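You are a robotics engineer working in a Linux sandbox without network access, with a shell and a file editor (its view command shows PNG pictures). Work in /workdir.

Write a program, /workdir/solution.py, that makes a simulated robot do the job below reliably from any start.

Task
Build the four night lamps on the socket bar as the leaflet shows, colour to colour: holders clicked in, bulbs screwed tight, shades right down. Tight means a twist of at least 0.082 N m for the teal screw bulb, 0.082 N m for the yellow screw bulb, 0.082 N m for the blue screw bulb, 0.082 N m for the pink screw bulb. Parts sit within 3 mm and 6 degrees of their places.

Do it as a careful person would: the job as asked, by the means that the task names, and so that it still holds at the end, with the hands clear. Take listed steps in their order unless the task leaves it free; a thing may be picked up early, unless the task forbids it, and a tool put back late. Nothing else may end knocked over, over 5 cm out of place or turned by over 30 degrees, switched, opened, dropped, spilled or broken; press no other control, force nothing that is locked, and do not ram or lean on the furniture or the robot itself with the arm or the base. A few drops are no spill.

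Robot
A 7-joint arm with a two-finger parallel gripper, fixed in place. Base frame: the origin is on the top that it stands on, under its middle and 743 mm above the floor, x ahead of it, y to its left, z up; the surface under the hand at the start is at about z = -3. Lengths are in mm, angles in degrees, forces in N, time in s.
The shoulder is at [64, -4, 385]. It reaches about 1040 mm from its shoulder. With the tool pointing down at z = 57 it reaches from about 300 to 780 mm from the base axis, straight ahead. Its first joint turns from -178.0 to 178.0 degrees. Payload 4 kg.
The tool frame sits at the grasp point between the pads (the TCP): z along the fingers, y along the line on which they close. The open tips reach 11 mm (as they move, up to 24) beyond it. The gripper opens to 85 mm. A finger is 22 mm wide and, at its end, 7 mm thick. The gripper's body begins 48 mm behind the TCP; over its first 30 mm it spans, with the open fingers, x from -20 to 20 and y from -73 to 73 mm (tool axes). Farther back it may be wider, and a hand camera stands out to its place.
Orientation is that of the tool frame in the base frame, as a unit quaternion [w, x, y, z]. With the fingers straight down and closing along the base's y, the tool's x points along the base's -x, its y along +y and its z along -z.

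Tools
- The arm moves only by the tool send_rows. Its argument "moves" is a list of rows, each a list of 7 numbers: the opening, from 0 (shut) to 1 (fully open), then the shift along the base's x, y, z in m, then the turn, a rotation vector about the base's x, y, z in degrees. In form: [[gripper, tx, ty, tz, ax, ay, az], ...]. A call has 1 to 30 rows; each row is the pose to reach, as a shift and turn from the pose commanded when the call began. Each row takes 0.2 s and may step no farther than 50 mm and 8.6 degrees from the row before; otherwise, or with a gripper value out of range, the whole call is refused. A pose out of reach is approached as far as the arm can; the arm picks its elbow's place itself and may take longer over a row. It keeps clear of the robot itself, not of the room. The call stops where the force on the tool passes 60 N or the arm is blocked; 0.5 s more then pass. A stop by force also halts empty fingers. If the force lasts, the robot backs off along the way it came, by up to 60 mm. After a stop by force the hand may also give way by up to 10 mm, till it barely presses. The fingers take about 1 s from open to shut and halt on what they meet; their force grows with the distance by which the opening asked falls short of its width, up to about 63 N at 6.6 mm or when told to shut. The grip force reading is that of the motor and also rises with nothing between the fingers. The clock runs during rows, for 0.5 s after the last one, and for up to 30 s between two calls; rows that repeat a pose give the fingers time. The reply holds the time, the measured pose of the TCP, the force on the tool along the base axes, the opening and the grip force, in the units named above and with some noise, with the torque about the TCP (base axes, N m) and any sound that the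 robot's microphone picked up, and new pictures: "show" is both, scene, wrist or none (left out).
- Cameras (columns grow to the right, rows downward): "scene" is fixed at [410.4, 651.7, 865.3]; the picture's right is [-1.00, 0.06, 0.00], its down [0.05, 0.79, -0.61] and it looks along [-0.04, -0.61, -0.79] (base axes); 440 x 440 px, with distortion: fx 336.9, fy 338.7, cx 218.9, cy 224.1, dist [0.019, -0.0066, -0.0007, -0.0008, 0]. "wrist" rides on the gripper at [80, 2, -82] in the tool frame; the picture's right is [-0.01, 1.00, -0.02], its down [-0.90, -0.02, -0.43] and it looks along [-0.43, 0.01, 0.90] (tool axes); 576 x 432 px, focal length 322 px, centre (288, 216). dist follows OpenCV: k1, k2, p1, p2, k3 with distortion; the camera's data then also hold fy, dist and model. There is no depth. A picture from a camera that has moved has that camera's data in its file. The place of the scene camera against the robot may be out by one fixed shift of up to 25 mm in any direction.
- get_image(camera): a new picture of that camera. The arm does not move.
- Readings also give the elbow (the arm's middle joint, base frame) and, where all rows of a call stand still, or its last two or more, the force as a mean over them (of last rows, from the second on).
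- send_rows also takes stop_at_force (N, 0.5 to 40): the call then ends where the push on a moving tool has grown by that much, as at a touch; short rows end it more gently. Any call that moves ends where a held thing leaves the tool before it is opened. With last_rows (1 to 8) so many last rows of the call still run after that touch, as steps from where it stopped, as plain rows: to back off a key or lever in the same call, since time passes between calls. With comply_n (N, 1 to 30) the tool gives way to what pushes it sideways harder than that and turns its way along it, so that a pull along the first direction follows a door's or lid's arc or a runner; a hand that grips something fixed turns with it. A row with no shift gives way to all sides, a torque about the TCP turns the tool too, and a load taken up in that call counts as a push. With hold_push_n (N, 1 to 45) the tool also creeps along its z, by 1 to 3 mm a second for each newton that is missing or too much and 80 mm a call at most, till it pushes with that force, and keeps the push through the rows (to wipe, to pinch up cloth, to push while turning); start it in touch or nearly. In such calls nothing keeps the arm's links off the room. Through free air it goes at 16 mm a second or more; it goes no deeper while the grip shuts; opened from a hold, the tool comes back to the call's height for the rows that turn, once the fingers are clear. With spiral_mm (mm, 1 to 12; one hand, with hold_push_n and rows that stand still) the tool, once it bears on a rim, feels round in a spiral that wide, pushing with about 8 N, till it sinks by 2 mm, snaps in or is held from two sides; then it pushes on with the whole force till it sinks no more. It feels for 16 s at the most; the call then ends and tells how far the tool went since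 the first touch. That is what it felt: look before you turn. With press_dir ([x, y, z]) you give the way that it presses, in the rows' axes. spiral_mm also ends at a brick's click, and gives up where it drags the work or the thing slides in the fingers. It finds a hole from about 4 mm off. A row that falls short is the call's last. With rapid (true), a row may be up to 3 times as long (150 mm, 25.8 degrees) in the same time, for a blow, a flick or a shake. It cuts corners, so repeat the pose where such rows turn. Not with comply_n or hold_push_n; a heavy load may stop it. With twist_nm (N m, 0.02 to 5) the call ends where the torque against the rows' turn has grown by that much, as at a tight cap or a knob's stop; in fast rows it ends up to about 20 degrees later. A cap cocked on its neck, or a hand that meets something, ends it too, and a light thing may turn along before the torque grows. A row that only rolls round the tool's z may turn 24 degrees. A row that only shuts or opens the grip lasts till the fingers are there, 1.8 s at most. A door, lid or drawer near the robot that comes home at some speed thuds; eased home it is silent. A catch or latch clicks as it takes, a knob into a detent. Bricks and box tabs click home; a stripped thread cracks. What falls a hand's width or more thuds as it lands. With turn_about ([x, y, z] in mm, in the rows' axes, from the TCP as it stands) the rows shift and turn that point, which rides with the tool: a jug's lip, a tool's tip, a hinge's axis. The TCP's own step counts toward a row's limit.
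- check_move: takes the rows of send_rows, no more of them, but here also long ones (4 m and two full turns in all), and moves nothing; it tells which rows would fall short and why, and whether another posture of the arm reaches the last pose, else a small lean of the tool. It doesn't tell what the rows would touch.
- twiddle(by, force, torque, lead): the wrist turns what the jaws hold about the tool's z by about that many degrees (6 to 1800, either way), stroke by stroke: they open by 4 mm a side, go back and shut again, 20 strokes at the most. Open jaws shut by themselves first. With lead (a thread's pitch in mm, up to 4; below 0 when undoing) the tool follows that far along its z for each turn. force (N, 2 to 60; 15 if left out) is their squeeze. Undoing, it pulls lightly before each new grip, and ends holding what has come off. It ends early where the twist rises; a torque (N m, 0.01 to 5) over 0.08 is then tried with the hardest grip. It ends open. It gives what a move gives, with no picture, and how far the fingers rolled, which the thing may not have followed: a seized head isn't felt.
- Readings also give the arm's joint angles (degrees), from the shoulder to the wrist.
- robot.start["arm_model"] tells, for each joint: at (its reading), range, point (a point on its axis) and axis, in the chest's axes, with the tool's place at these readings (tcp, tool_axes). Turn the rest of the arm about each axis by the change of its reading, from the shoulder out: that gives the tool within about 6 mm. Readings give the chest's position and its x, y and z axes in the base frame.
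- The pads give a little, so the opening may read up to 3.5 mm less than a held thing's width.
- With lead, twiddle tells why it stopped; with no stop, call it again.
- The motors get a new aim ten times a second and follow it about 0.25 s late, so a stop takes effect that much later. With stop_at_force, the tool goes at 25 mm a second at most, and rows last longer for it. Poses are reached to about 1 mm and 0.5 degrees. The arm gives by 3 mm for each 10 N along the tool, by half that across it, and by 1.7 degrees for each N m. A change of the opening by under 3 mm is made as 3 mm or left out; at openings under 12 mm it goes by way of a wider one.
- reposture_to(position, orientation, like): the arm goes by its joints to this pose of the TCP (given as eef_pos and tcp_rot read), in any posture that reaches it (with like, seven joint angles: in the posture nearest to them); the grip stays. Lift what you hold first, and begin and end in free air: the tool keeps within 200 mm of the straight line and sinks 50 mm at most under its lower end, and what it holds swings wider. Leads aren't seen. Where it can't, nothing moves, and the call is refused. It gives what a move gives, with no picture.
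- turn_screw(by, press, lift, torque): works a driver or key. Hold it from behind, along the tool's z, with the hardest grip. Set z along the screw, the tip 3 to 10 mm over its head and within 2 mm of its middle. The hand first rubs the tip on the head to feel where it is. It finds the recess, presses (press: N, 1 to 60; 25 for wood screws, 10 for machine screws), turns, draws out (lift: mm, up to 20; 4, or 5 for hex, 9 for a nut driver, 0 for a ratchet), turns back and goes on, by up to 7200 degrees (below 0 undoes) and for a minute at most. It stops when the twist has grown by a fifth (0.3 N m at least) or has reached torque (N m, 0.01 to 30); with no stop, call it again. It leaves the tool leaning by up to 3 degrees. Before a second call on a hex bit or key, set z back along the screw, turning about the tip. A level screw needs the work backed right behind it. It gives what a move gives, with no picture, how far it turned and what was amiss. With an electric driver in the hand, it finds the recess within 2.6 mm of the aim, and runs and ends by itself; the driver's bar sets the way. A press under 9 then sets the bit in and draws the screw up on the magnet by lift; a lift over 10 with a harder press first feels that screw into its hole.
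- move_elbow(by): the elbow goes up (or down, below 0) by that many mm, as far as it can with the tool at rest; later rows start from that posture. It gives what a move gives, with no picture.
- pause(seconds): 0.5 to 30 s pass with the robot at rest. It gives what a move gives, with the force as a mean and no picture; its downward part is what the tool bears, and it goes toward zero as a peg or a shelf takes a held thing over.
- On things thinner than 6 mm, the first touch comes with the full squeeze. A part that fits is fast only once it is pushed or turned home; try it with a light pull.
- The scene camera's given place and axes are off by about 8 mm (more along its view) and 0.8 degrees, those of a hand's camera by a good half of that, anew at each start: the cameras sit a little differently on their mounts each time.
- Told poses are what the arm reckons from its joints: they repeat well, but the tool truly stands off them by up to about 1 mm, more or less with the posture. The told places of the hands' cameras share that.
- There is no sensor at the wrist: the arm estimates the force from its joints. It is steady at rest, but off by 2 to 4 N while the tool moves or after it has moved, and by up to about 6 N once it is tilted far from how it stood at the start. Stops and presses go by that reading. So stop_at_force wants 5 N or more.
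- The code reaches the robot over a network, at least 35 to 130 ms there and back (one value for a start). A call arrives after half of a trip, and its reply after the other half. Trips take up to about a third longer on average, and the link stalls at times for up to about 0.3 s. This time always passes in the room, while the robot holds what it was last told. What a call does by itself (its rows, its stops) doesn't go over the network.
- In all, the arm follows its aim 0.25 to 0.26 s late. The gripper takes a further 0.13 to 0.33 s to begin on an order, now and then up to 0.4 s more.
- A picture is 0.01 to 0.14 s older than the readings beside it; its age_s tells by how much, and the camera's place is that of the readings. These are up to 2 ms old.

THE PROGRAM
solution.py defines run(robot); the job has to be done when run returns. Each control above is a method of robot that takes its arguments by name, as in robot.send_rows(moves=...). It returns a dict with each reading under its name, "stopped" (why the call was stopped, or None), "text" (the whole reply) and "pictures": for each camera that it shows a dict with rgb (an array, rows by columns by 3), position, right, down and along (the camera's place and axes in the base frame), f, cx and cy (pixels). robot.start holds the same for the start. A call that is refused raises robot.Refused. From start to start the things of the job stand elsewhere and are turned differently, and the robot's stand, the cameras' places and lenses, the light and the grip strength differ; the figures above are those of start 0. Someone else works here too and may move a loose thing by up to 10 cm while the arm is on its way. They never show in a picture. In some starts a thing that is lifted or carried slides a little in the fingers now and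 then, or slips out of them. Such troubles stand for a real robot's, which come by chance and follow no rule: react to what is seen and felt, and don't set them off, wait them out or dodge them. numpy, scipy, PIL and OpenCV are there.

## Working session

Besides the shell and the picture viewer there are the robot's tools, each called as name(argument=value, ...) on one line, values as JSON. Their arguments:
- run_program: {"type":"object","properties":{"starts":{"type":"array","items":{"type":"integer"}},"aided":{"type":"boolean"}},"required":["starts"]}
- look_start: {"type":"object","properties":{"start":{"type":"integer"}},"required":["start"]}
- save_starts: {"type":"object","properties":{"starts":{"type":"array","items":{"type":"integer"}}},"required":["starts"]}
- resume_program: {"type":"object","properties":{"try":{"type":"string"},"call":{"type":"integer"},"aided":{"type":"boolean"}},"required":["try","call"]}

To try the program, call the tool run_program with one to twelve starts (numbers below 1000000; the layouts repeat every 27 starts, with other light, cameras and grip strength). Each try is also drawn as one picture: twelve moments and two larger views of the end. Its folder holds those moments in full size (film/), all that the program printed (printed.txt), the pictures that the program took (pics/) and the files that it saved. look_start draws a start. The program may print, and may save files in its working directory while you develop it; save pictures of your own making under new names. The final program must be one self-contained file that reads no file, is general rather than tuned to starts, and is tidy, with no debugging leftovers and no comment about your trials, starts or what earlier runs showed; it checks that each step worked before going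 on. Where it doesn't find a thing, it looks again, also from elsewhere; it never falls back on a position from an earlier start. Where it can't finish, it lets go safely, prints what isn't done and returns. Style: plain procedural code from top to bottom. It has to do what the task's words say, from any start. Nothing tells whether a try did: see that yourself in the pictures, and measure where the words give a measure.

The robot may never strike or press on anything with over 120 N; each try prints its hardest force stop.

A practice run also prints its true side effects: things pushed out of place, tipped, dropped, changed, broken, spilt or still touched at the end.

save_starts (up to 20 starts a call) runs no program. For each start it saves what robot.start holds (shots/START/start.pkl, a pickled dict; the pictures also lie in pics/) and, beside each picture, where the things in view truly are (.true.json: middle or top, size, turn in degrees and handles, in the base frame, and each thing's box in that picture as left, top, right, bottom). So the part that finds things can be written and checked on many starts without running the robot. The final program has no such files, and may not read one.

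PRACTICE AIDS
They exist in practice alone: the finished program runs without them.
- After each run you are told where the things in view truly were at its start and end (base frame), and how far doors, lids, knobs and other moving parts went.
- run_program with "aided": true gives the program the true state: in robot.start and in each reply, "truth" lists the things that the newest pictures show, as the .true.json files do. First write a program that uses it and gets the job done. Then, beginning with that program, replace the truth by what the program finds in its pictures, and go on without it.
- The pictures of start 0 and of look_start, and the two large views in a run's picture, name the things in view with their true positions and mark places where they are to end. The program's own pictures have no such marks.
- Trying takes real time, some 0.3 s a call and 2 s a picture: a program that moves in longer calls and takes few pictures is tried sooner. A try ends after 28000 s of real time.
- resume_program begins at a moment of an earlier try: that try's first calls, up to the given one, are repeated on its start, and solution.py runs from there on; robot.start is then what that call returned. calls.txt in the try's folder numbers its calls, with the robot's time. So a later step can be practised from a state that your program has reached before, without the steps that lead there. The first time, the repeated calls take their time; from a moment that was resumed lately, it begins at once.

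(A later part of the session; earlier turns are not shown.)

```bash
cd /workdir && ls src dev && cat src/45_looking.py
```

```text
dev:
build.py
collect.py
data.py
devlog.py
e1.py
ed.py
fake.py
final_023.py
flakes.py
h.py
ih.py
ik.py
k2.sh
ksim.py
lg.sh
lib0.py
mkstate.py
mont.py
replay.py
resume.py
s2.py
slides.py
strokes.py
survey.py
t1.py
t10.py
t11.py
t12.py
t2.py
t3.py
t4.py
t5.py
t6.py
t7.py
t8.py
t9.py
turned.py

src:
10_base.py
15_things.py
20_sight.py
25_finding.py
30_space.py
40_motion.py
45_looking.py
50_grips.py
60_job.py
# ---------------------------------------------------------------- looking

SIGHTS = np.array([UP] + [turn(slant * heading(a)) @ UP for slant in (14, 28, 42) for a in range(0, 360, 30)])


def picture(w):
    reply = w["robot"].get_image(camera="wrist")
    KEEP(w, reply)  #DEV
    return develop(w, as_shot(w, reply["pictures"]["wrist"]))


def viewpoints(w, target, directions, dislikes, span):
    """Tool poses that show a point from one of some directions, the best first."""
    spins = np.array([turn(UP * spin) @ FINGERS_DOWN @ swing((-0.25, 0, 1), UP) for spin in range(0, 360, 20)])
    tools = np.tile(np.eye(4), (4, len(directions), len(spins), 1, 1))
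    extras = np.array([0, 35, 80, 150])[:, None, None]
    tools[..., :3, :3] = np.array([swing(UP, direction) for direction in directions])[:, None] @ spins
    tools[..., :3, 3] = target + directions[:, None] * (span + extras[..., None]) - tools[..., :3, :3] @ w["mount"][:3, 3]
    change = np.linalg.norm(tools[..., :3, :3] - w["aim"][:3, :3], axis=(-2, -1))
    costs = extras / 30 + dislikes[:, None] + change / 2 + (angle_between(tools[..., :3, 2], -UP) / 40) ** 2
    tools = tools.reshape(-1, 4, 4)
    costs = costs.ravel() + strain(tools)
    tools = tools[np.argsort(costs)[:min(600, np.isfinite(costs).sum())]]
    return tools[total_room(w, tools, WIDE, surroundings(w)) > 18]


def view(w, target, dislikes, span):
    """Goes to look at a point and returns the picture. The dislikes weigh the SIGHTS against each other."""
    for _ in range(2):
        for tool in viewpoints(w, target, SIGHTS, dislikes, span)[:50:7]:
            if way_to(w, tool, max(w["gap"], w["opening"])):
                travel(w, tool)
                if not w["held"] and w["opening"] < WIDE:
                    set_opening(w, WIDE)
                return picture(w)
        unwind(w, pose(target))
    raise Setback("no place to look from")


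def look_around(w, thing, target, count, slant):
    """Close pictures of a point from different sides, with as little in the way as can be."""
    around = target + np.array([14 * heading(a) for a in range(0, 360, 60)])
    in_the_way = screened(around, target + 170 * SIGHTS[:, None], surroundings(w, [(kind, thing[1]) for kind in KINDS]))
    dislikes = np.abs(angle_between(SIGHTS, UP) - slant) / 8 + 6 * in_the_way.mean(axis=1)
    shots = []
    for _ in range(count):
        shots.append(view(w, target, dislikes, 210 if thing[0] == "shade" else 170))
        dislikes = dislikes + np.maximum(0, 45 - angle_between(SIGHTS, camera(w, shots[-1])[:3, 3] - target)) / 6
    return shots


def survey(w, variation=0):
    """Pictures of the whole work area from high up."""
    shots = []
    for sweep, spin in [(70, -50), (45, -30), (50, 15), (78, 55)] + [(sweep, 70) for sweep in range(56, -77, -22)]:
        lean = 10 * heading(spin - 40 * variation)
        tool = from_polar((sweep - 6 * variation, 350, 410, lean[1], -8 - lean[0], spin - 40 * variation))
        travel(w, tool, None if w["held"] else WIDE)
        shots.append(picture(w))
    return shots


def take_stock(w, shots):
    """Notes where the table, the leaflet, the rack and the parts are."""
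    w["table"] = w["at"][BAR][2, 3] - BAR_HEIGHT * w["scale"]
    for shot in shots:
        develop(w, shot)
    map_table(w, shots)
    w["at"][RACK], w["leaflet"] = find_rack(w, shots), find_leaflet(w, shots)
    w["fixtures"] = [block(pose(w["table"] * UP), (-2000, -2000, -500), (2000, 2000, 0)), w["leaflet"], *walls(w), *stand()]
    for thing in itertools.product(("shade", "holder", "bulb"), w["order"]):
        for frame, _ in candidates(w, shots, thing)[:1]:
            w["at"][thing] = frame


def get_bearings(w, variation):
    """Finds everything, and measures the camera's place on the hand by the rings on the bar."""
    shots = survey(w, variation)
    pixels = np.vstack([shot["raw"][::3, ::3].reshape(-1, 3) for shot in shots])
    pixels = pixels[pixels.max(axis=1) < 250]
    w["white"] = np.median(pixels[pixels.min(axis=1) >= np.percentile(pixels.min(axis=1), 92)], axis=0)
    views = [(shot, develop(w, shot)["labels"]) for shot in shots]
    bar, w["scale"], w["order"] = find_bar(w, shots)
    w["at"][BAR] = bar = fit(w, views, BAR, bar, CALIBRATING, (14, 8, 4, 0, 0))[0]
    take_stock(w, shots)
    far = -np.sign(bar[:3, 0] @ (SHOULDER - bar[:3, 3]))
    for along, lean_x, lean_y in ((100, 0.5, 0), (0, -0.45, 0.1), (50, 0, 0.4), (90, 0, -0.4), (-60, 0, 0)):
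        direction = bar[:3, :3] @ (far * lean_x, lean_y, 1)
        shot = view(w, place(bar, (far * along, 0, 0)), angle_between(SIGHTS, direction) / 6, 170)
        views.append((shot, shot["labels"]))
    w["at"][BAR], agreement = fit(w, views, BAR, bar, CALIBRATING, (12, 10, 8, 6, 4, 0, 0))
    LOG(w, "calibrated", agreement, w["scale"], (inverse(w["told mount"]) @ w["mount"])[:3, 3]); ERR(w, BAR)  #DEV
    if agreement < 0.55:
        raise Setback("the pictures of the bar do not agree")
    take_stock(w, shots)


def follow_bar(w, shots, guess=None):
    """The bar lies loose: measures it anew and moves what stands on it along. Tells whether it was seen."""
    before = w["at"][BAR]
    guess = before if guess is None else guess
    guess = shifted(guess, (w["table"] + BAR_HEIGHT * w["scale"] - guess[2, 3]) * UP)
    bar, agreement = fit(w, [(shot, labels_for(w, shot, BAR)) for shot in shots], BAR, guess, (5, 5, 0.3, 0, 0, 2))
    LOG(w, "bar", agreement, (bar - before)[:3, 3], turn_between(before, bar)[2]); ERR(w, BAR, bar)  #DEV
    if agreement < 0.28:
        return False
    for thing in [thing for thing in w["at"] if thing[0] in KINDS and at_socket(w, thing)]:
        w["at"][thing] = bar @ inverse(before) @ w["at"][thing]
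    w["at"][BAR] = bar
    return True


def find_bar_again(w, point):
    """Looks for the bar from above a point and, if it is not there, over the whole table."""
    if not follow_bar(w, [view(w, point, angle_between(SIGHTS, UP) / 10, 260)]):
        shots = survey(w)
        bar, _, order = find_bar(w, shots)
        if not follow_bar(w, shots, bar @ pose(rotation=turn(UP * 180 * (order != w["order"])))):
            raise Setback("the socket bar is not where it was")


def home(w, thing):
    return shifted(socket(w, thing[1]), HOME[thing[0]] * w["scale"] * UP)


def at_socket(w, thing):
    offset = inverse(home(w, thing)) @ w["at"][thing]
    return np.hypot(*offset[:2, 3]) < 7 and abs(offset[2, 3]) < 11 and angle_between(offset[:3, 2], UP) < 15


def search(w, thing):
    """Yields points where a part may be: where it was, then what shows from higher up, farther and farther off."""
    last = w["at"].get(thing, w["at"][BAR])[:3, 3]
    if thing in w["at"]:
        yield last
    corners = np.pad(w["table edge"], ((0, 0), (0, 1)))
    sides = [np.outer(np.arange(100, np.linalg.norm(side), 210), unit(side)) for side in corners[[1, 3]] - corners[0]]
    targets = [corners[0] + a + b for a in sides[0] for b in sides[1]] + [last * (1, 1, 0)]
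    for target in sorted(targets, key=lambda target: np.linalg.norm(target - last)):
        try:
            shot = view(w, target, angle_between(SIGHTS, UP) / 20, 330)
        except Setback:
            continue
        for frame, _ in candidates(w, [shot], thing)[:2]:
            yield frame[:3, 3]


def settled(w, shots, thing, frame):
    """Adds what an outline does not tell: a part's height in the rack, a holder's pins and a shade's top end."""
    kind, rack, upright = thing[0], w["at"][RACK], angle_between(frame[:3, 2], UP) < 10
    if kind != "shade" and upright:
        lift = in_rack(w, thing, frame) * (w["table"] + IN_RACK[kind] * w["scale"] - frame[2, 3])
        beneath = w["at"][BAR] if distance(frame, home(w, thing)) < 25 else rack
        return pose(frame[:3, 3] + lift * UP, swing(UP, frame[:3, 2]) @ beneath[:3, :3])
    if kind == "bulb":
        return frame
    if not upright:
        towards_foot = unit(UP - 0.7 * frame[:3, 2] * (1, 1, 0))
        shots = shots + [view(w, frame[:3, 3], angle_between(SIGHTS, towards_foot) / 8, 170)]
    return with_pins(w, shots, frame) if kind == "holder" else right_way_up(w, shots, thing, frame)


def check_at_socket(w, thing):
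    """Measures how a part sits on its lamp. Tells whether it was seen there."""
    leeway = (3, 3, 5, 2, 2, 5) if thing[0] == "shade" else (1, 1, 5, 0.3, 0.3, 0)
    for _ in range(2):
        shots = look_around(w, thing, w["at"][thing][:3, 3], 2, 42)
        bar_seen = follow_bar(w, shots)
        frame, agreement = fit(w, [(shot, labels_for(w, shot, thing)) for shot in shots], thing, w["at"][thing], leeway)
        LOG(w, "seated", thing, agreement, (inverse(home(w, thing)) @ frame)[:3, 3]); ERR(w, thing, frame)  #DEV
        if agreement > 0.4:
            w["at"][thing] = frame
            return True
        if bar_seen:
            break
        find_bar_again(w, w["at"][BAR][:3, 3])
    return False


def inspect(w, thing):
    """Looks closely at a part, wherever it is, and notes its pose and its neighbours'. Tells whether it was found."""
    if thing in w["at"] and at_socket(w, thing) and check_at_socket(w, thing):
        return True
    for point in search(w, thing):
        for _ in range(3):
            shots = look_around(w, thing, point, 3, 28)
            found = candidates(w, shots, thing)
            if found and found[0][1] > CONVINCING[thing[0]] and np.linalg.norm(found[0][0][:3, 3] - point) < 45:
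                note_neighbours(w, shots, point)
                w["at"][thing] = settled(w, shots, thing, found[0][0])
                ERR(w, thing)  #DEV
                return True
            found = candidates(w, shots[-1:], thing)
            if not found or np.linalg.norm(found[0][0][:3, 3] - point) < 10:
                break
            point = found[0][0][:3, 3]
    w["at"].pop(thing, None)
    print("%s: it is nowhere to be seen" % name(thing))
    return False


def note_neighbours(w, shots, point):
    """Updates the rack and the loose parts that show near a point."""
    if np.linalg.norm(w["at"][RACK][:3, 3] - point) < 200:
        rack, agreement = fit(w, [(shot, labels_for(w, shot, RACK)) for shot in shots], RACK, w["at"][RACK], FLAT)
        if agreement > 0.45:
            w["at"][RACK] = rack
    for thing in itertools.product(KINDS, w["order"]):
        if thing not in w["at"] or not at_socket(w, thing):
            for frame, agreement in candidates(w, shots, thing)[:1]:
                if agreement > 0.7 and np.linalg.norm(frame[:3, 3] - point) < 130:
                    w["at"][thing] = frame
```

```bash
cd /workdir && cat src/40_motion.py
```

```text
# ---------------------------------------------------------------- moving

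def note(w, reply):
    """Keeps the readings of a reply."""
    q = reply["tcp_rot"]
    w["tool"] = pose(reply["eef_pos"], Rotation.from_quat([q[1], q[2], q[3], q[0]]).as_matrix())
    w["gap"], w["joints"], w["reply"] = reply["finger_gap"], reply["joint angles"], reply
    w["force"] = np.array(reply["force"], float)
    w["heard"] += str(reply.get("heard", ""))
    return reply


def as_rows(w, poses):
    rows, before = [], np.zeros(3)
    for goal in poses:
        vector = turn_between(w["aim"], goal)
        before = min((vector, vector - 360 * unit(vector)), key=lambda choice: np.linalg.norm(choice - before))
        rows.append([float(np.clip(w["opening"] / WIDE, 0, 1)), *((goal - w["aim"])[:3, 3] / 1000).tolist(), *before.tolist()])
    return rows


def send(w, poses, **options):
    """Runs through poses, one to a row, and keeps track of the commanded pose."""
    for first in range(0, len(poses), 30):
        batch = poses[first:first + 30]
        reply = note(w, w["robot"].send_rows(moves=as_rows(w, batch), **options))
        if reply["stopped"] or "hold_push_n" in options:
            w["aim"] = w["tool"]
            break
        w["aim"] = batch[-1]
    LOG(w, "send", len(poses), options)  #DEV
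    return reply


def agree(w):
    """In free air the tool stands where it is commanded: evens out any drift between the two."""
    drifted = distance(w["aim"], w["tool"]) > 1.8 or np.linalg.norm(turn_between(w["aim"], w["tool"])) > 1
    w["aim"] = blend(w["aim"], w["tool"], 1.0 if drifted else 0.35)


def slide(w, goal, pace=12.0, **options):
    """Moves the tool along a straight line."""
    return send(w, paced([w["aim"], goal], pace) or [goal], **options)


def ease_off(w, unloaded):
    """Gives way to what presses on the tool, so that nothing springs when the fingers open."""
    for _ in range(4):
        push = w["force"] - unloaded
        if np.linalg.norm(push) < 6:
            break
        send(w, [shifted(w["aim"], 0.25 * push)] * 2)
    w["aim"] = w["tool"]


def set_opening(w, opening):
    w["opening"] = opening
    return send(w, [w["aim"]])


def way_to(w, goal, gap, onward=(), slack=0):
    """The rows of a way from where the arm stands, or None."""
    found = route(w, w["aim"], w["joints"], goal, gap, onward, slack)
    return found and found[0]


def raise_elbow(w):
    note(w, w["robot"].move_elbow(by=300))
    LOG(w, "elbow", w["joints"], distance(w["aim"], w["tool"]))  #DEV


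def drive(w, rows, onward=(), slack=0):
    """Follows a way through free air, with halts to see to the joints. Tells whether they let it get to the end."""
    while rows:
        track = follow(w, w["joints"], [*rows, *onward], slack + 8)
        if track is None:
            return False
        straight = np.abs(track[:, 5]) < 16
        halts = [is_askew(track[i]) or (straight[:i].any() and not straight[i]) for i in range(len(rows) - 1)]
        count = 1 + np.argmax(halts + [True])
        reply = send(w, rows[:count])
        LOG(w, "foreseen", track[count - 1].round()) if np.abs(track[count - 1] - w["joints"]).max() > 8 else 0  #DEV
        if reply["stopped"] or distance(w["tool"], w["aim"]) > 12 or np.linalg.norm(turn_between(w["tool"], w["aim"])) > 4:
            w["aim"] = w["tool"]
            raise Setback("the arm did not get there (%s)" % (reply["stopped"] or "out of reach").split(";")[0])
        if is_askew(track[count - 1]) or is_askew(w["joints"]):
            raise_elbow(w)
        rows = rows[count:]
    agree(w)
    return True


def at_rest(w, near, bend=40):
    """An easy pose high over the table on the side where a pose lies, and the joint angles that go with it."""
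    sweep = float(np.clip(bearing(near[:3, 3] - SHOULDER), -60, 50))
    height = w["table"] + 640 - HAND * np.cos(np.radians(bend - 60))
    return from_polar((sweep, 320, height, 0, bend - 60, 0)), [sweep, 6, 0, 114, 0, bend, 0]


def reposture(w, near):
    """Lets the arm take its resting posture by its joints; a wrist that is turned over only gets there nearly straight."""
    for goal, joints in (at_rest(w, near), at_rest(w, near, 15)):
        try:
            note(w, w["robot"].reposture_to(position=goal[:3, 3].tolist(), like=joints,
                                            orientation=np.roll(Rotation.from_matrix(goal[:3, :3]).as_quat(), 1).tolist()))
        except w["robot"].Refused:
            LOG(w, "reposture refused")  #DEV
            continue
        LOG(w, "reposture", w["joints"])  #DEV
        w["aim"] = w["tool"]
        return


def unwind(w, near):
    """Takes the tool high over the table, turned as the joints allow, and gives the arm its easiest posture there."""
    for (side, slack), kept in itertools.product(((near, 0), (w["aim"], 12), (w["aim"], 360)), (6, 5, 3)):
        rest, joints = at_rest(w, side)
        goal = from_polar([*to_polar(rest)[:kept], *to_polar(w["aim"])[kept:]])
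        rows = way_to(w, goal, max(w["gap"], w["opening"]), slack=slack)
        if rows and drive(w, rows, slack=slack):
            LOG(w, "unwound", slack, kept)  #DEV
            if np.abs(np.subtract(w["joints"], joints)).max() > 30:
                reposture(w, side)
            return
    raise Setback("no free way up for the arm")


def leave_pole(w):
    """An arm that reaches round the robot's pole first swings away from it, on the level."""
    sweep, *others = to_polar(w["aim"])
    if sweep > 90 and send(w, paced(arc(w["aim"], from_polar([80, *others])), 25))["stopped"]:
        raise Setback("the arm was stopped")
    agree(w)


def travel(w, goal, opening=None, onward=()):
    """Takes the tool to a pose, in a posture from which it can go onward."""
    w["opening"] = opening or w["opening"]
    for attempt in range(4):
        rows = way_to(w, goal, max(w["gap"], w["opening"]), onward)
        if rows and drive(w, rows, onward):
            return
        LOG(w, "replanning", bool(rows))  #DEV
        if not rows or attempt == 1:
            unwind(w, goal)
    raise Setback("no free way for the arm")


def straighten(w):
    """Brings the arm into a good posture for what comes next."""
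    if is_askew(w["joints"], 20):
        raise_elbow(w)
    if abs(w["joints"][2]) > 70 or abs(w["joints"][4]) > 110:
        unwind(w, w["aim"])
```

```bash
cd /workdir && cat src/60_job.py; cat dev/ed.py dev/replay.py
```

```text
# ---------------------------------------------------------------- handling the parts

def take(w, thing, pick, width, opening):
    """Grips a part, after a last look that it is still there, and lifts it."""
    frame = w["at"][thing]
    w["failed picks"].append(pick)
    travel(w, shifted(pick, way_in(frame, pick)), opening, [pick])
    shot = picture(w)
    seen, agreement = fit(w, [(shot, labels_for(w, shot, thing))], thing, frame, (1, 1, 0.2, 0, 0, 0), (4, 0, 0))
    LOG(w, "last look", agreement, (seen - frame)[:3, 3]); ERR(w, thing)  #DEV
    if agreement < 0.27 or distance(seen, frame) > 3:
        raise Setback("it has moved")
    reply = slide(w, pick, 5, stop_at_force=12)
    if reply["stopped"] and distance(w["tool"], pick) > 2:
        raise Setback("the fingers met something")
    set_opening(w, width - SQUEEZE[thing[0]])
    send(w, [w["aim"]])
    if not width - 4 < w["gap"] < width + 3.5:
        raise Setback("the fingers did not close on it squarely")
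    hold(w, thing, shifted(inverse(pick) @ frame, (inverse(w["tool"]) @ pick)[:3, 3] * (1, 0, 1)))
    if slide(w, shifted(w["aim"], APPROACH * UP), 8)["stopped"]:
        raise Setback("it did not come up")
    agree(w)
    w["failed picks"].pop()


def hold(w, thing, in_hand):
    """Notes that the fingers hold a part, and how."""
    w["held"], w["in_hand"], w["as gripped"], w["down at pick"] = thing, in_hand, in_hand, -w["tool"][2, :3]


def let_go(w, opening, rise=APPROACH):
    """Opens the fingers where they are and draws them up."""
    if w["held"]:
        w["at"][w["held"]], w["held"] = w["tool"] @ w["in_hand"], None
    set_opening(w, min(opening, WIDE))
    agree(w)
    slide(w, shifted(w["aim"], rise * UP))
    agree(w)


def lay_down(w, put):
    """Sets the held part down on the table, by touch."""
    travel(w, shifted(put, 30 * UP), onward=[put])
    unloaded = w["force"]
    if slide(w, put, 3, stop_at_force=9)["stopped"]:
        ease_off(w, unloaded)
    let_go(w, w["gap"] + 10)


def put_aside(w):
    """Lays the held part on bare table, as nearly the way it would rest as the hand allows."""
    kind = w["held"][0]
    rotations = np.array([turn(UP * azimuth) @ turn((0, lean, 0)) @ FINGERS_DOWN @ w["in_hand"][:3, :3]
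                          for azimuth in range(0, 360, 30) for lean in range(-64, 65, 2)])
    tilts = angle_between(rotations[:, :, 2], UP)
    toppling = np.abs(wrap(tilts, 90)) / 3 if kind == "shade" else np.abs(tilts - 97) / 12
    for spot in free_spots(w, w["held"]):
        puts = np.array([resting(w, kind, rotation, spot) for rotation in rotations]) @ inverse(w["in_hand"])
        costs = toppling + hardship(w, puts, 30 * UP, w["gap"], w["gap"] + 10, surroundings(w))
        for put in puts[np.argsort(costs)[:min(5, np.isfinite(costs).sum())]]:
            if way_to(w, shifted(put, 30 * UP), w["gap"], [put]):
                return lay_down(w, put)
    unwind(w, w["aim"])
    raise Setback("no place to lay it down")


def height_left(w):
    """How far the held part still is above its home."""
    return (w["tool"] @ w["in_hand"] - home(w, w["held"]))[2, 3]


def over_home(w, yaw, height):
    """The tool pose that has the held part so far above its home."""
    return home(w, w["held"]) @ pose(height * UP, turn(UP * yaw)) @ inverse(w["in_hand"])


def line_up(w, yaw):
    """Looks at the socket and at how the part sits in the fingers, then holds it just over the socket."""
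    thing, clear = w["held"], CLEAR[w["held"][0]] * w["scale"]
    asides = np.array([far * heading(a) for far in (1, 30, 60) for a in range(0, 360, 45)])
    tools = shifted(np.tile(over_home(w, yaw, clear + 28), (len(asides), 1, 1)), asides)
    parts = (tools @ w["in_hand"])[:, :3, 3]
    sight = unit(parts[0] - (tools[0] @ w["mount"])[:3, 3])
    backdrop = np.linalg.norm(np.cross(socket(w, thing[1])[:3, 3] + 10 * UP - parts, sight), axis=1)
    costs = strain(tools) + np.linalg.norm(asides, axis=1) / 40 + np.maximum(0, 55 - backdrop) / 10
    costs += 20 * (total_room(w, tools, w["gap"], surroundings(w)) < 8)
    for lookout in [*tools[np.argsort(costs)[:5]], over_home(w, yaw, max(70, clear + 28))]:
        if way_to(w, lookout, w["gap"], line(lookout, over_home(w, yaw, 0))):
            break
    travel(w, lookout, onward=line(lookout, over_home(w, yaw, 0)))
    shot = picture(w)
    sit_in_hand(w, shot)
    if not follow_bar(w, [shot]):
        find_bar_again(w, socket(w, thing[1])[:3, 3])
        travel(w, over_home(w, yaw, clear + 28), onward=[over_home(w, yaw, 0)])
    path = [w["aim"], over_home(w, yaw, clear + 24), over_home(w, yaw, clear + 6), over_home(w, yaw, 0)]
    others = surroundings(w, [(kind, thing[1]) for kind in KINDS])
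    if arm_room(w, path[1:], w["gap"], others).min() < 1 or follow(w, w["joints"], path, 6) is None:
        raise Setback("it has slid too far in the fingers")
    if send(w, paced(path[:-1], 10))["stopped"]:
        raise Setback("it did not get over the socket")
    agree(w)


def sit_in_hand(w, shot):
    """A held part may slide or tip under its weight: checks by a picture how it sits, and notes a clear change."""
    thing, tool = w["held"], shot["tool"]
    downs = unit(np.array([w["down at pick"], -tool[2, :3]]) * (1, 0, 1))
    across = unit(np.cross((0, 1, 0), (w["as gripped"] - w["mount"])[:3, 3]))
    lengths, tilts = np.r_[0, -5:-2, 2:21:0.5], (0, 8, -8, 15, -15, 23, -23)
    slides = lengths[:, None] * downs[:, None]
    plays = np.array([a * across + (0, b, 0) for a in (-0.8, 0, 0.8) for b in (-0.8, -0.4, 0, 0.4, 0.8)])
    holds = [w["as gripped"] @ pose(rotation=turn(tilt * w["as gripped"][1, :3])) for tilt in tilts]
    shifts = (slides[:, :, None] + plays) @ tool[:3, :3].T
    scores = np.array([edge_strength(w, shot, thing, tool @ hold, shifts).max(axis=-1) for hold in holds])
    scores *= (1 - np.abs(tilts) / 250)[:, None, None] * np.where(lengths < 0, 1 + lengths / 60, 1 - lengths / 300)
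    scores[0, 0, 0] *= 1.11
    tilt, down, length = np.unravel_index(np.argmax(scores), scores.shape)
    w["in_hand"] = shifted(holds[tilt], slides[down, length])
    LOG(w, "in hand", scores[0, 0, 0], scores.max(), slides[down, length], tilts[tilt]); ERR(w, thing, tool @ w["in_hand"])  #DEV


def set_in(w, yaw):
    """Lowers the held part into its place, feeling for the way in, and lets go; a holder is pressed home first."""
    kind = w["held"][0]
    for twist, spiral in ((0, 4), (7, 4), (-7, 5), (14, 6), (-14, 6)) if kind == "holder" else ((0, 4), (0, 6), (0, 8)):
        line_up(w, yaw + twist)
        unloaded, w["heard"] = w["force"], ""
        slide(w, over_home(w, yaw + twist, SET_DOWN[kind]), 4 if kind == "shade" else 2.5, stop_at_force=10)
        LOG(w, "lowered", height_left(w), w["force"] - unloaded)  #DEV
        if is_holding(w) and height_left(w) > INSIDE[kind] * w["scale"]:
            send(w, [w["aim"]] * 5, hold_push_n=12, spiral_mm=spiral, press_dir=[0, 0, -1])
            LOG(w, "spiralled", height_left(w), w["force"] - unloaded)  #DEV
        if not is_holding(w):
            raise Setback("it slipped out of the fingers")
        if kind == "holder" and height_left(w) < CLEAR[kind] * w["scale"] - 1.8:
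            press(w, unloaded)
        if height_left(w) < INSIDE[kind] * w["scale"] or w["held"] in w["fast"]:
            if kind == "shade":
                slide(w, over_home(w, yaw, -0.5), 1.5)
            ease_off(w, unloaded)
            let_go(w, w["gap"] + RELEASE[kind])
            return
        slide(w, shifted(w["aim"], (CLEAR[kind] * w["scale"] + 24 - height_left(w)) * UP), 6)
        agree(w)
    raise Setback("it does not go in")


def press(w, unloaded):
    """Pushes the held holder down till it clicks."""
    for push in (25, 36, 45):
        if "snap" not in w["heard"]:
            send(w, [w["aim"]] * 8, hold_push_n=push, press_dir=[0, 0, -1])
    LOG(w, "pressed", height_left(w), w["force"] - unloaded, w["heard"])  #DEV
    if "snap" in w["heard"] or ((w["force"] - unloaded)[2] > 38 and height_left(w) < 2):
        w["fast"].add(w["held"])


def press_again(w, thing):
    """Takes a holder that stands in its socket by the neck and presses it home."""
    frame = w["at"][thing]
    plan = workable(w, frame, plans(w, thing, frame, frame, building_grips(w, "holder"), 1))
    if not plan:
        raise Setback("no room for the fingers")
    _, pick, _, width, opening = plan
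    travel(w, shifted(pick, APPROACH * UP), opening, [pick])
    if slide(w, pick, 5, stop_at_force=12)["stopped"]:
        raise Setback("the fingers met something")
    unloaded, w["heard"] = w["force"], ""
    set_opening(w, width - SQUEEZE["holder"])
    hold(w, thing, inverse(w["tool"]) @ frame)
    press(w, unloaded)
    ease_off(w, unloaded)
    let_go(w, opening)


def twist_on(w, point):
    """The torque that the tool bears about the upright through a point."""
    return w["reply"]["wrist_torque"][2] + np.cross(w["tool"][:3, 3] - point, w["force"])[2] / 1000


def turn_bulb(w, axis, squeeze, angles, **options):
    """Grips the bulb, turns it on and lets go; it bears down meanwhile, lest the loose bar turn along.

    Returns the twist that the bulb put up at the end, or the limit if that stopped the turn.
    """
    width, start = WIDTH["bulb"] * w["scale"], w["aim"]
    set_opening(w, width - squeeze)
    send(w, [start] + [shifted(start, -BEARING_DOWN * UP)] * 2)
    if not is_holding(w, 0.7):
        raise Setback("the fingers did not close on it")
    idle = twist_on(w, axis)
    rows = [shifted(turned_about(start, axis, -UP * a), -(BEARING_DOWN + PITCH * a / 360) * UP) for a in angles]
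    stopped = send(w, rows + rows[-1:] * 2, **options)["stopped"]
    if stopped and "torque" not in stopped:
        raise Setback("the turn was cut short (%s)" % stopped.split(";")[0])
    twist = twist_on(w, axis)
    set_opening(w, width + 9)
    send(w, [w["aim"]])
    LOG(w, "turned", angles[-1], squeeze, bool(stopped), twist - idle, twist - twist_on(w, axis))  #DEV
    return options["twist_nm"] if stopped else twist - max(idle, twist_on(w, axis))


def is_tight(w, axis):
    """Tries the bulb with short twists, and with a harder grip only if the fingers slip on it."""
    start = w["aim"]
    for squeeze, angle in ((4.5, 2), (6.5, 3), (9, 4), (9, 5)):
        twist = turn_bulb(w, axis, squeeze, range(1, angle + 1))
        send(w, [start])
        if not 0.4 * TIGHT < twist < 2.3 * TIGHT:
            break
    return twist > 1.4 * TIGHT


def screw_in(w, thing):
    """Turns a bulb stroke by stroke, with a light grip, till it holds against ample twist twice running."""
    width, axis = WIDTH["bulb"] * w["scale"], home(w, thing)[:3, 3]
    for stroke in strokes(w, thing)[:20]:
        if way_to(w, shifted(stroke[0], APPROACH * UP), WIDE, stroke + stroke[::-1]):
            break
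    else:
        raise Setback("no room to turn it")
    travel(w, shifted(stroke[0], APPROACH * UP), width + 16, stroke + stroke[::-1])
    if slide(w, stroke[0], 5, stop_at_force=12)["stopped"]:
        raise Setback("the fingers met something")
    step, turned = 0, 0
    while turned < 1800 and thing not in w["fast"]:
        twist = turn_bulb(w, axis, 3.2, np.arange(4, 5 * (len(stroke) - step) - 4, 4), twist_nm=0.2)
        reached = np.argmin([np.linalg.norm(turn_between(w["tool"], tool)) for tool in stroke])
        turned += 5 * max(reached - step, 6)
        step = reached if reached < len(stroke) - 6 else 0
        send(w, paced([w["aim"], *stroke[step:reached + 1][::-1]], 10))
        if (twist > 0.6 * TIGHT or turned > 600) and all(is_tight(w, axis) for _ in range(2)):
            w["fast"].add(thing)
    let_go(w, width + 12)
    w["at"][thing] = home(w, thing)


def bring(w, thing):
    """Sets a loose part in its place or, if it lies too awkwardly, lays it down handier. Tells whether it can be gripped."""
    frame, detour = w["at"][thing], None
    choices = plans_to_build(w, thing, frame)
    direct = workable(w, frame, choices) or workable(w, frame, choices, at_rest(w, frame))
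    if not direct or (direct[0] > 6 and thing not in w["laid"]):
        detour = plan_to_move(w, thing, direct[0] - 2.5 if direct else np.inf)
    if not direct and not detour:
        return False
    _, pick, put, width, opening = detour or direct
    take(w, thing, pick, width, opening)
    if detour:
        lay_down(w, put)
        w["laid"].add(thing)
    else:
        set_in(w, bearing((inverse(home(w, thing)) @ put @ w["in_hand"])[:3, 0]))
    return True


def nudge(w, thing):
    """Pushes a stray part a little way into the open. Tells whether there is a way to do that."""
    for start, end in [] if in_rack(w, thing, w["at"][thing]) else pushes(w, thing)[:8]:
        if route(w, *at_rest(w, start), shifted(start, APPROACH * UP), SHUT, [start, end]):
            set_opening(w, SHUT)
            travel(w, shifted(start, APPROACH * UP), SHUT, [start, end])
            if not slide(w, start, 5, stop_at_force=10)["stopped"]:
                slide(w, end, 3, stop_at_force=10)
                w["at"][thing] = shifted(w["at"][thing], 0.8 * (w["aim"] - start)[:3, 3])
            let_go(w, SHUT)
            return True
    return False


def is_holding(w, margin=1.5):
    return w["gap"] > w["opening"] + margin


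def recover(w):
    """After a setback: puts down what the fingers still hold, and gets them clear."""
    if w["held"] and is_holding(w):
        slide(w, raised(w["aim"], min(w["aim"][2, 3] + 30, w["table"] + 200)), 6)
        agree(w)
        sit_in_hand(w, picture(w))
        put_aside(w)
    elif w["held"]:
        fallen, w["held"] = w["held"], None
        w["at"][fallen] = pose((*w["tool"][:2, 3], w["table"] + 20), LYING[0])
    if w["gap"] < WIDE - 5 and w["tool"][2, 3] < w["table"] + 200:
        let_go(w, w["gap"] + 10 * is_holding(w, 0.7))
    unwind(w, w["aim"])
    w["upset"] = False


# ---------------------------------------------------------------- the job

def is_built(w, thing):
    """Whether a part was last seen in its place and, unless it is a shade, was felt to be fast."""
    if thing not in w["at"]:
        return False
    offset = inverse(home(w, thing)) @ w["at"][thing]
    if thing[0] == "shade":
        sits = abs(wrap(bearing(offset[:3, 0]), 90)) < 4 and angle_between(offset[:3, 2], UP) < 4
    else:
        sits = thing in w["fast"]
    return sits and np.linalg.norm(offset[:3, 3]) < (2.0 if thing[0] == "shade" else 2.6)


def build(w, thing, rounds, may_nudge):
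    """Looks at a part and does what it still needs, till it is seen to be built in."""
    for left in range(rounds, -1, -1):
        try:
            LOG(w, "=====", name(thing), left)  #DEV
            if w["upset"]:
                recover(w)
            if not inspect(w, thing) or is_built(w, thing) or not left:
                return
            w["fast"].discard(thing)
            straighten(w)
            if thing[0] == "shade" or not at_socket(w, thing):
                if not bring(w, thing) and not (may_nudge and nudge(w, thing)):
                    print("%s: there is no way to grip it just now" % name(thing))
                    return
            elif thing[0] == "holder":
                press_again(w, thing)
            else:
                screw_in(w, thing)
        except w["setbacks"] as setback:
            print("%s: %s" % (name(thing), setback))
            LOG(w, "SETBACK", setback)  #DEV
            w["upset"] = True
        except Exception:  #DEV
            import traceback; LOG(w, "CRASH", traceback.format_exc()); w["upset"] = True; return  #DEV


def new_world(robot):
    """What is known before looking. A refused call, or a fit that fails on a poor picture, counts as a setback too."""
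    w = {"robot": robot, "heard": "", "held": None, "opening": WIDE, "at": {}, "fast": set(), "scale": 1.0,
         "table": 0.0, "white": np.full(3, 200.0), "fixtures": stand(), "upset": False, "failed picks": [], "laid": set(),
         "setbacks": (Setback, robot.Refused, ValueError, cv2.error)}
    note(w, robot.start)
    w["aim"], w["chest"] = w["tool"], pose(robot.start["chest position"], np.transpose(robot.start["chest axes"]))
    w["mount"] = w["told mount"] = inverse(w["tool"]) @ camera_pose(robot.start["pictures"]["wrist"])
    return w


def find_the_work(w):
    """Gets the bearings, from other places if need be. Tells whether that worked."""
    for variation in (0, 1, -0.5):
        try:
            leave_pole(w)
            get_bearings(w, variation)
            return True
        except w["setbacks"] as setback:
            print("looking round: %s" % setback)
            LOG(w, "SETBACK", setback)  #DEV
            w["at"], w["fixtures"], w["table"], w["mount"] = {}, stand(), 0.0, w["told mount"]
    return False


def stand_back(w):
    """Ends with empty fingers, high over the table."""
    for _ in range(3):
        try:
            return recover(w)
        except w["setbacks"] as setback:
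            print("standing back: %s" % setback)
            LOG(w, "SETBACK", setback)  #DEV


def run(robot):
    w = new_world(robot)
    if not find_the_work(w):
        print("Not done: the socket bar and its parts were not found, so no lamp is built.")
        return
    for step, kind in enumerate(KINDS):
        ready = [(kind, colour) for colour in w["order"] if step == 0 or is_built(w, (KINDS[step - 1], colour))]
        ready.sort(key=lambda thing: w["at"].get(thing, pose())[2, 2] > 0.7)
        for may_nudge, thing in itertools.product((False, True, True), ready):
            if not is_built(w, thing):
                build(w, thing, 7, may_nudge)
    for thing in ready:
        if is_built(w, thing):
            build(w, thing, 3, True)
    stand_back(w)
    undone = [name(thing) for thing in itertools.product(KINDS, w["order"]) if not is_built(w, thing)]
    FINAL(w)  #DEV
    print("Not done: " + ", ".join(undone) if undone else "All four lamps are built.")


import re,glob
def rep(old,new,count=1):
    hits=[f for f in sorted(glob.glob('/workdir/src/*.py')) if old in open(f).read()]
    assert len(hits)==1,(len(hits),old[:70]); s=open(hits[0]).read(); assert count==0 or s.count(old)==count,(s.count(old),old[:70])
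    open(hits[0],'w').write(s.replace(old,new))
def fn(name,new):
    for f in sorted(glob.glob('/workdir/src/*.py')):
        s=open(f).read(); m=re.search(r'^def %s\(.*?\n\n\n'%name,s+'\n\n\n',re.S|re.M)
        if m:
            new=new.strip('\n'); open(f,'w').write((s[:m.start()]+(new+'\n\n\n' if new else '')+s[m.end():]).rstrip('\n')+'\n\n\n'); return
    raise KeyError(name)
exec(open('/workdir/dev/h.py').read())
import json
def replayed(run):
    F=sorted(glob.glob('/workdir/runs/%s/pics/*_wrist.json'%run))
    D=[]
    for f in F:
        d=json.load(open(f)); d['rgb']=cv2.imread(f[:-4]+'png')[...,::-1].copy(); D.append(d)
    d0=load('/workdir/runs/022_start68',1)
    w=dict(gap=85.,held=None,at={},scale=1.0,table=0.,fixtures=stand())
    w['told mount']=inverse(d0['tool'])@camera_pose(d0['cam']); w['mount']=w['told mount']
    S=[as_shot(w,d) for d in D[1:]]; shots=S[:11]
    pixels = np.vstack([shot["raw"][::3, ::3].reshape(-1, 3) for shot in shots])
    pixels = pixels[pixels.max(axis=1) < 250]
    w["white"] = np.median(pixels[pixels.min(axis=1) >= np.percentile(pixels.min(axis=1), 92)], axis=0)
    views = [(shot, develop(w, shot)["labels"]) for shot in S]
    bar, w["scale"], w["order"] = find_bar(w, shots)
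    w["at"][BAR] = bar = fit(w, views[:11], BAR, bar, CALIBRATING, (14, 8, 4, 0, 0))[0]
    w["at"][BAR], agreement = fit(w, views[:16], BAR, bar, CALIBRATING, (12, 10, 8, 6, 4, 0, 0))
    print('calib',agreement,w['scale'],w['white'])
    take_stock(w, shots)
    return w,S,[f.split('/')[-1][:3] for f in F[1:]]
```

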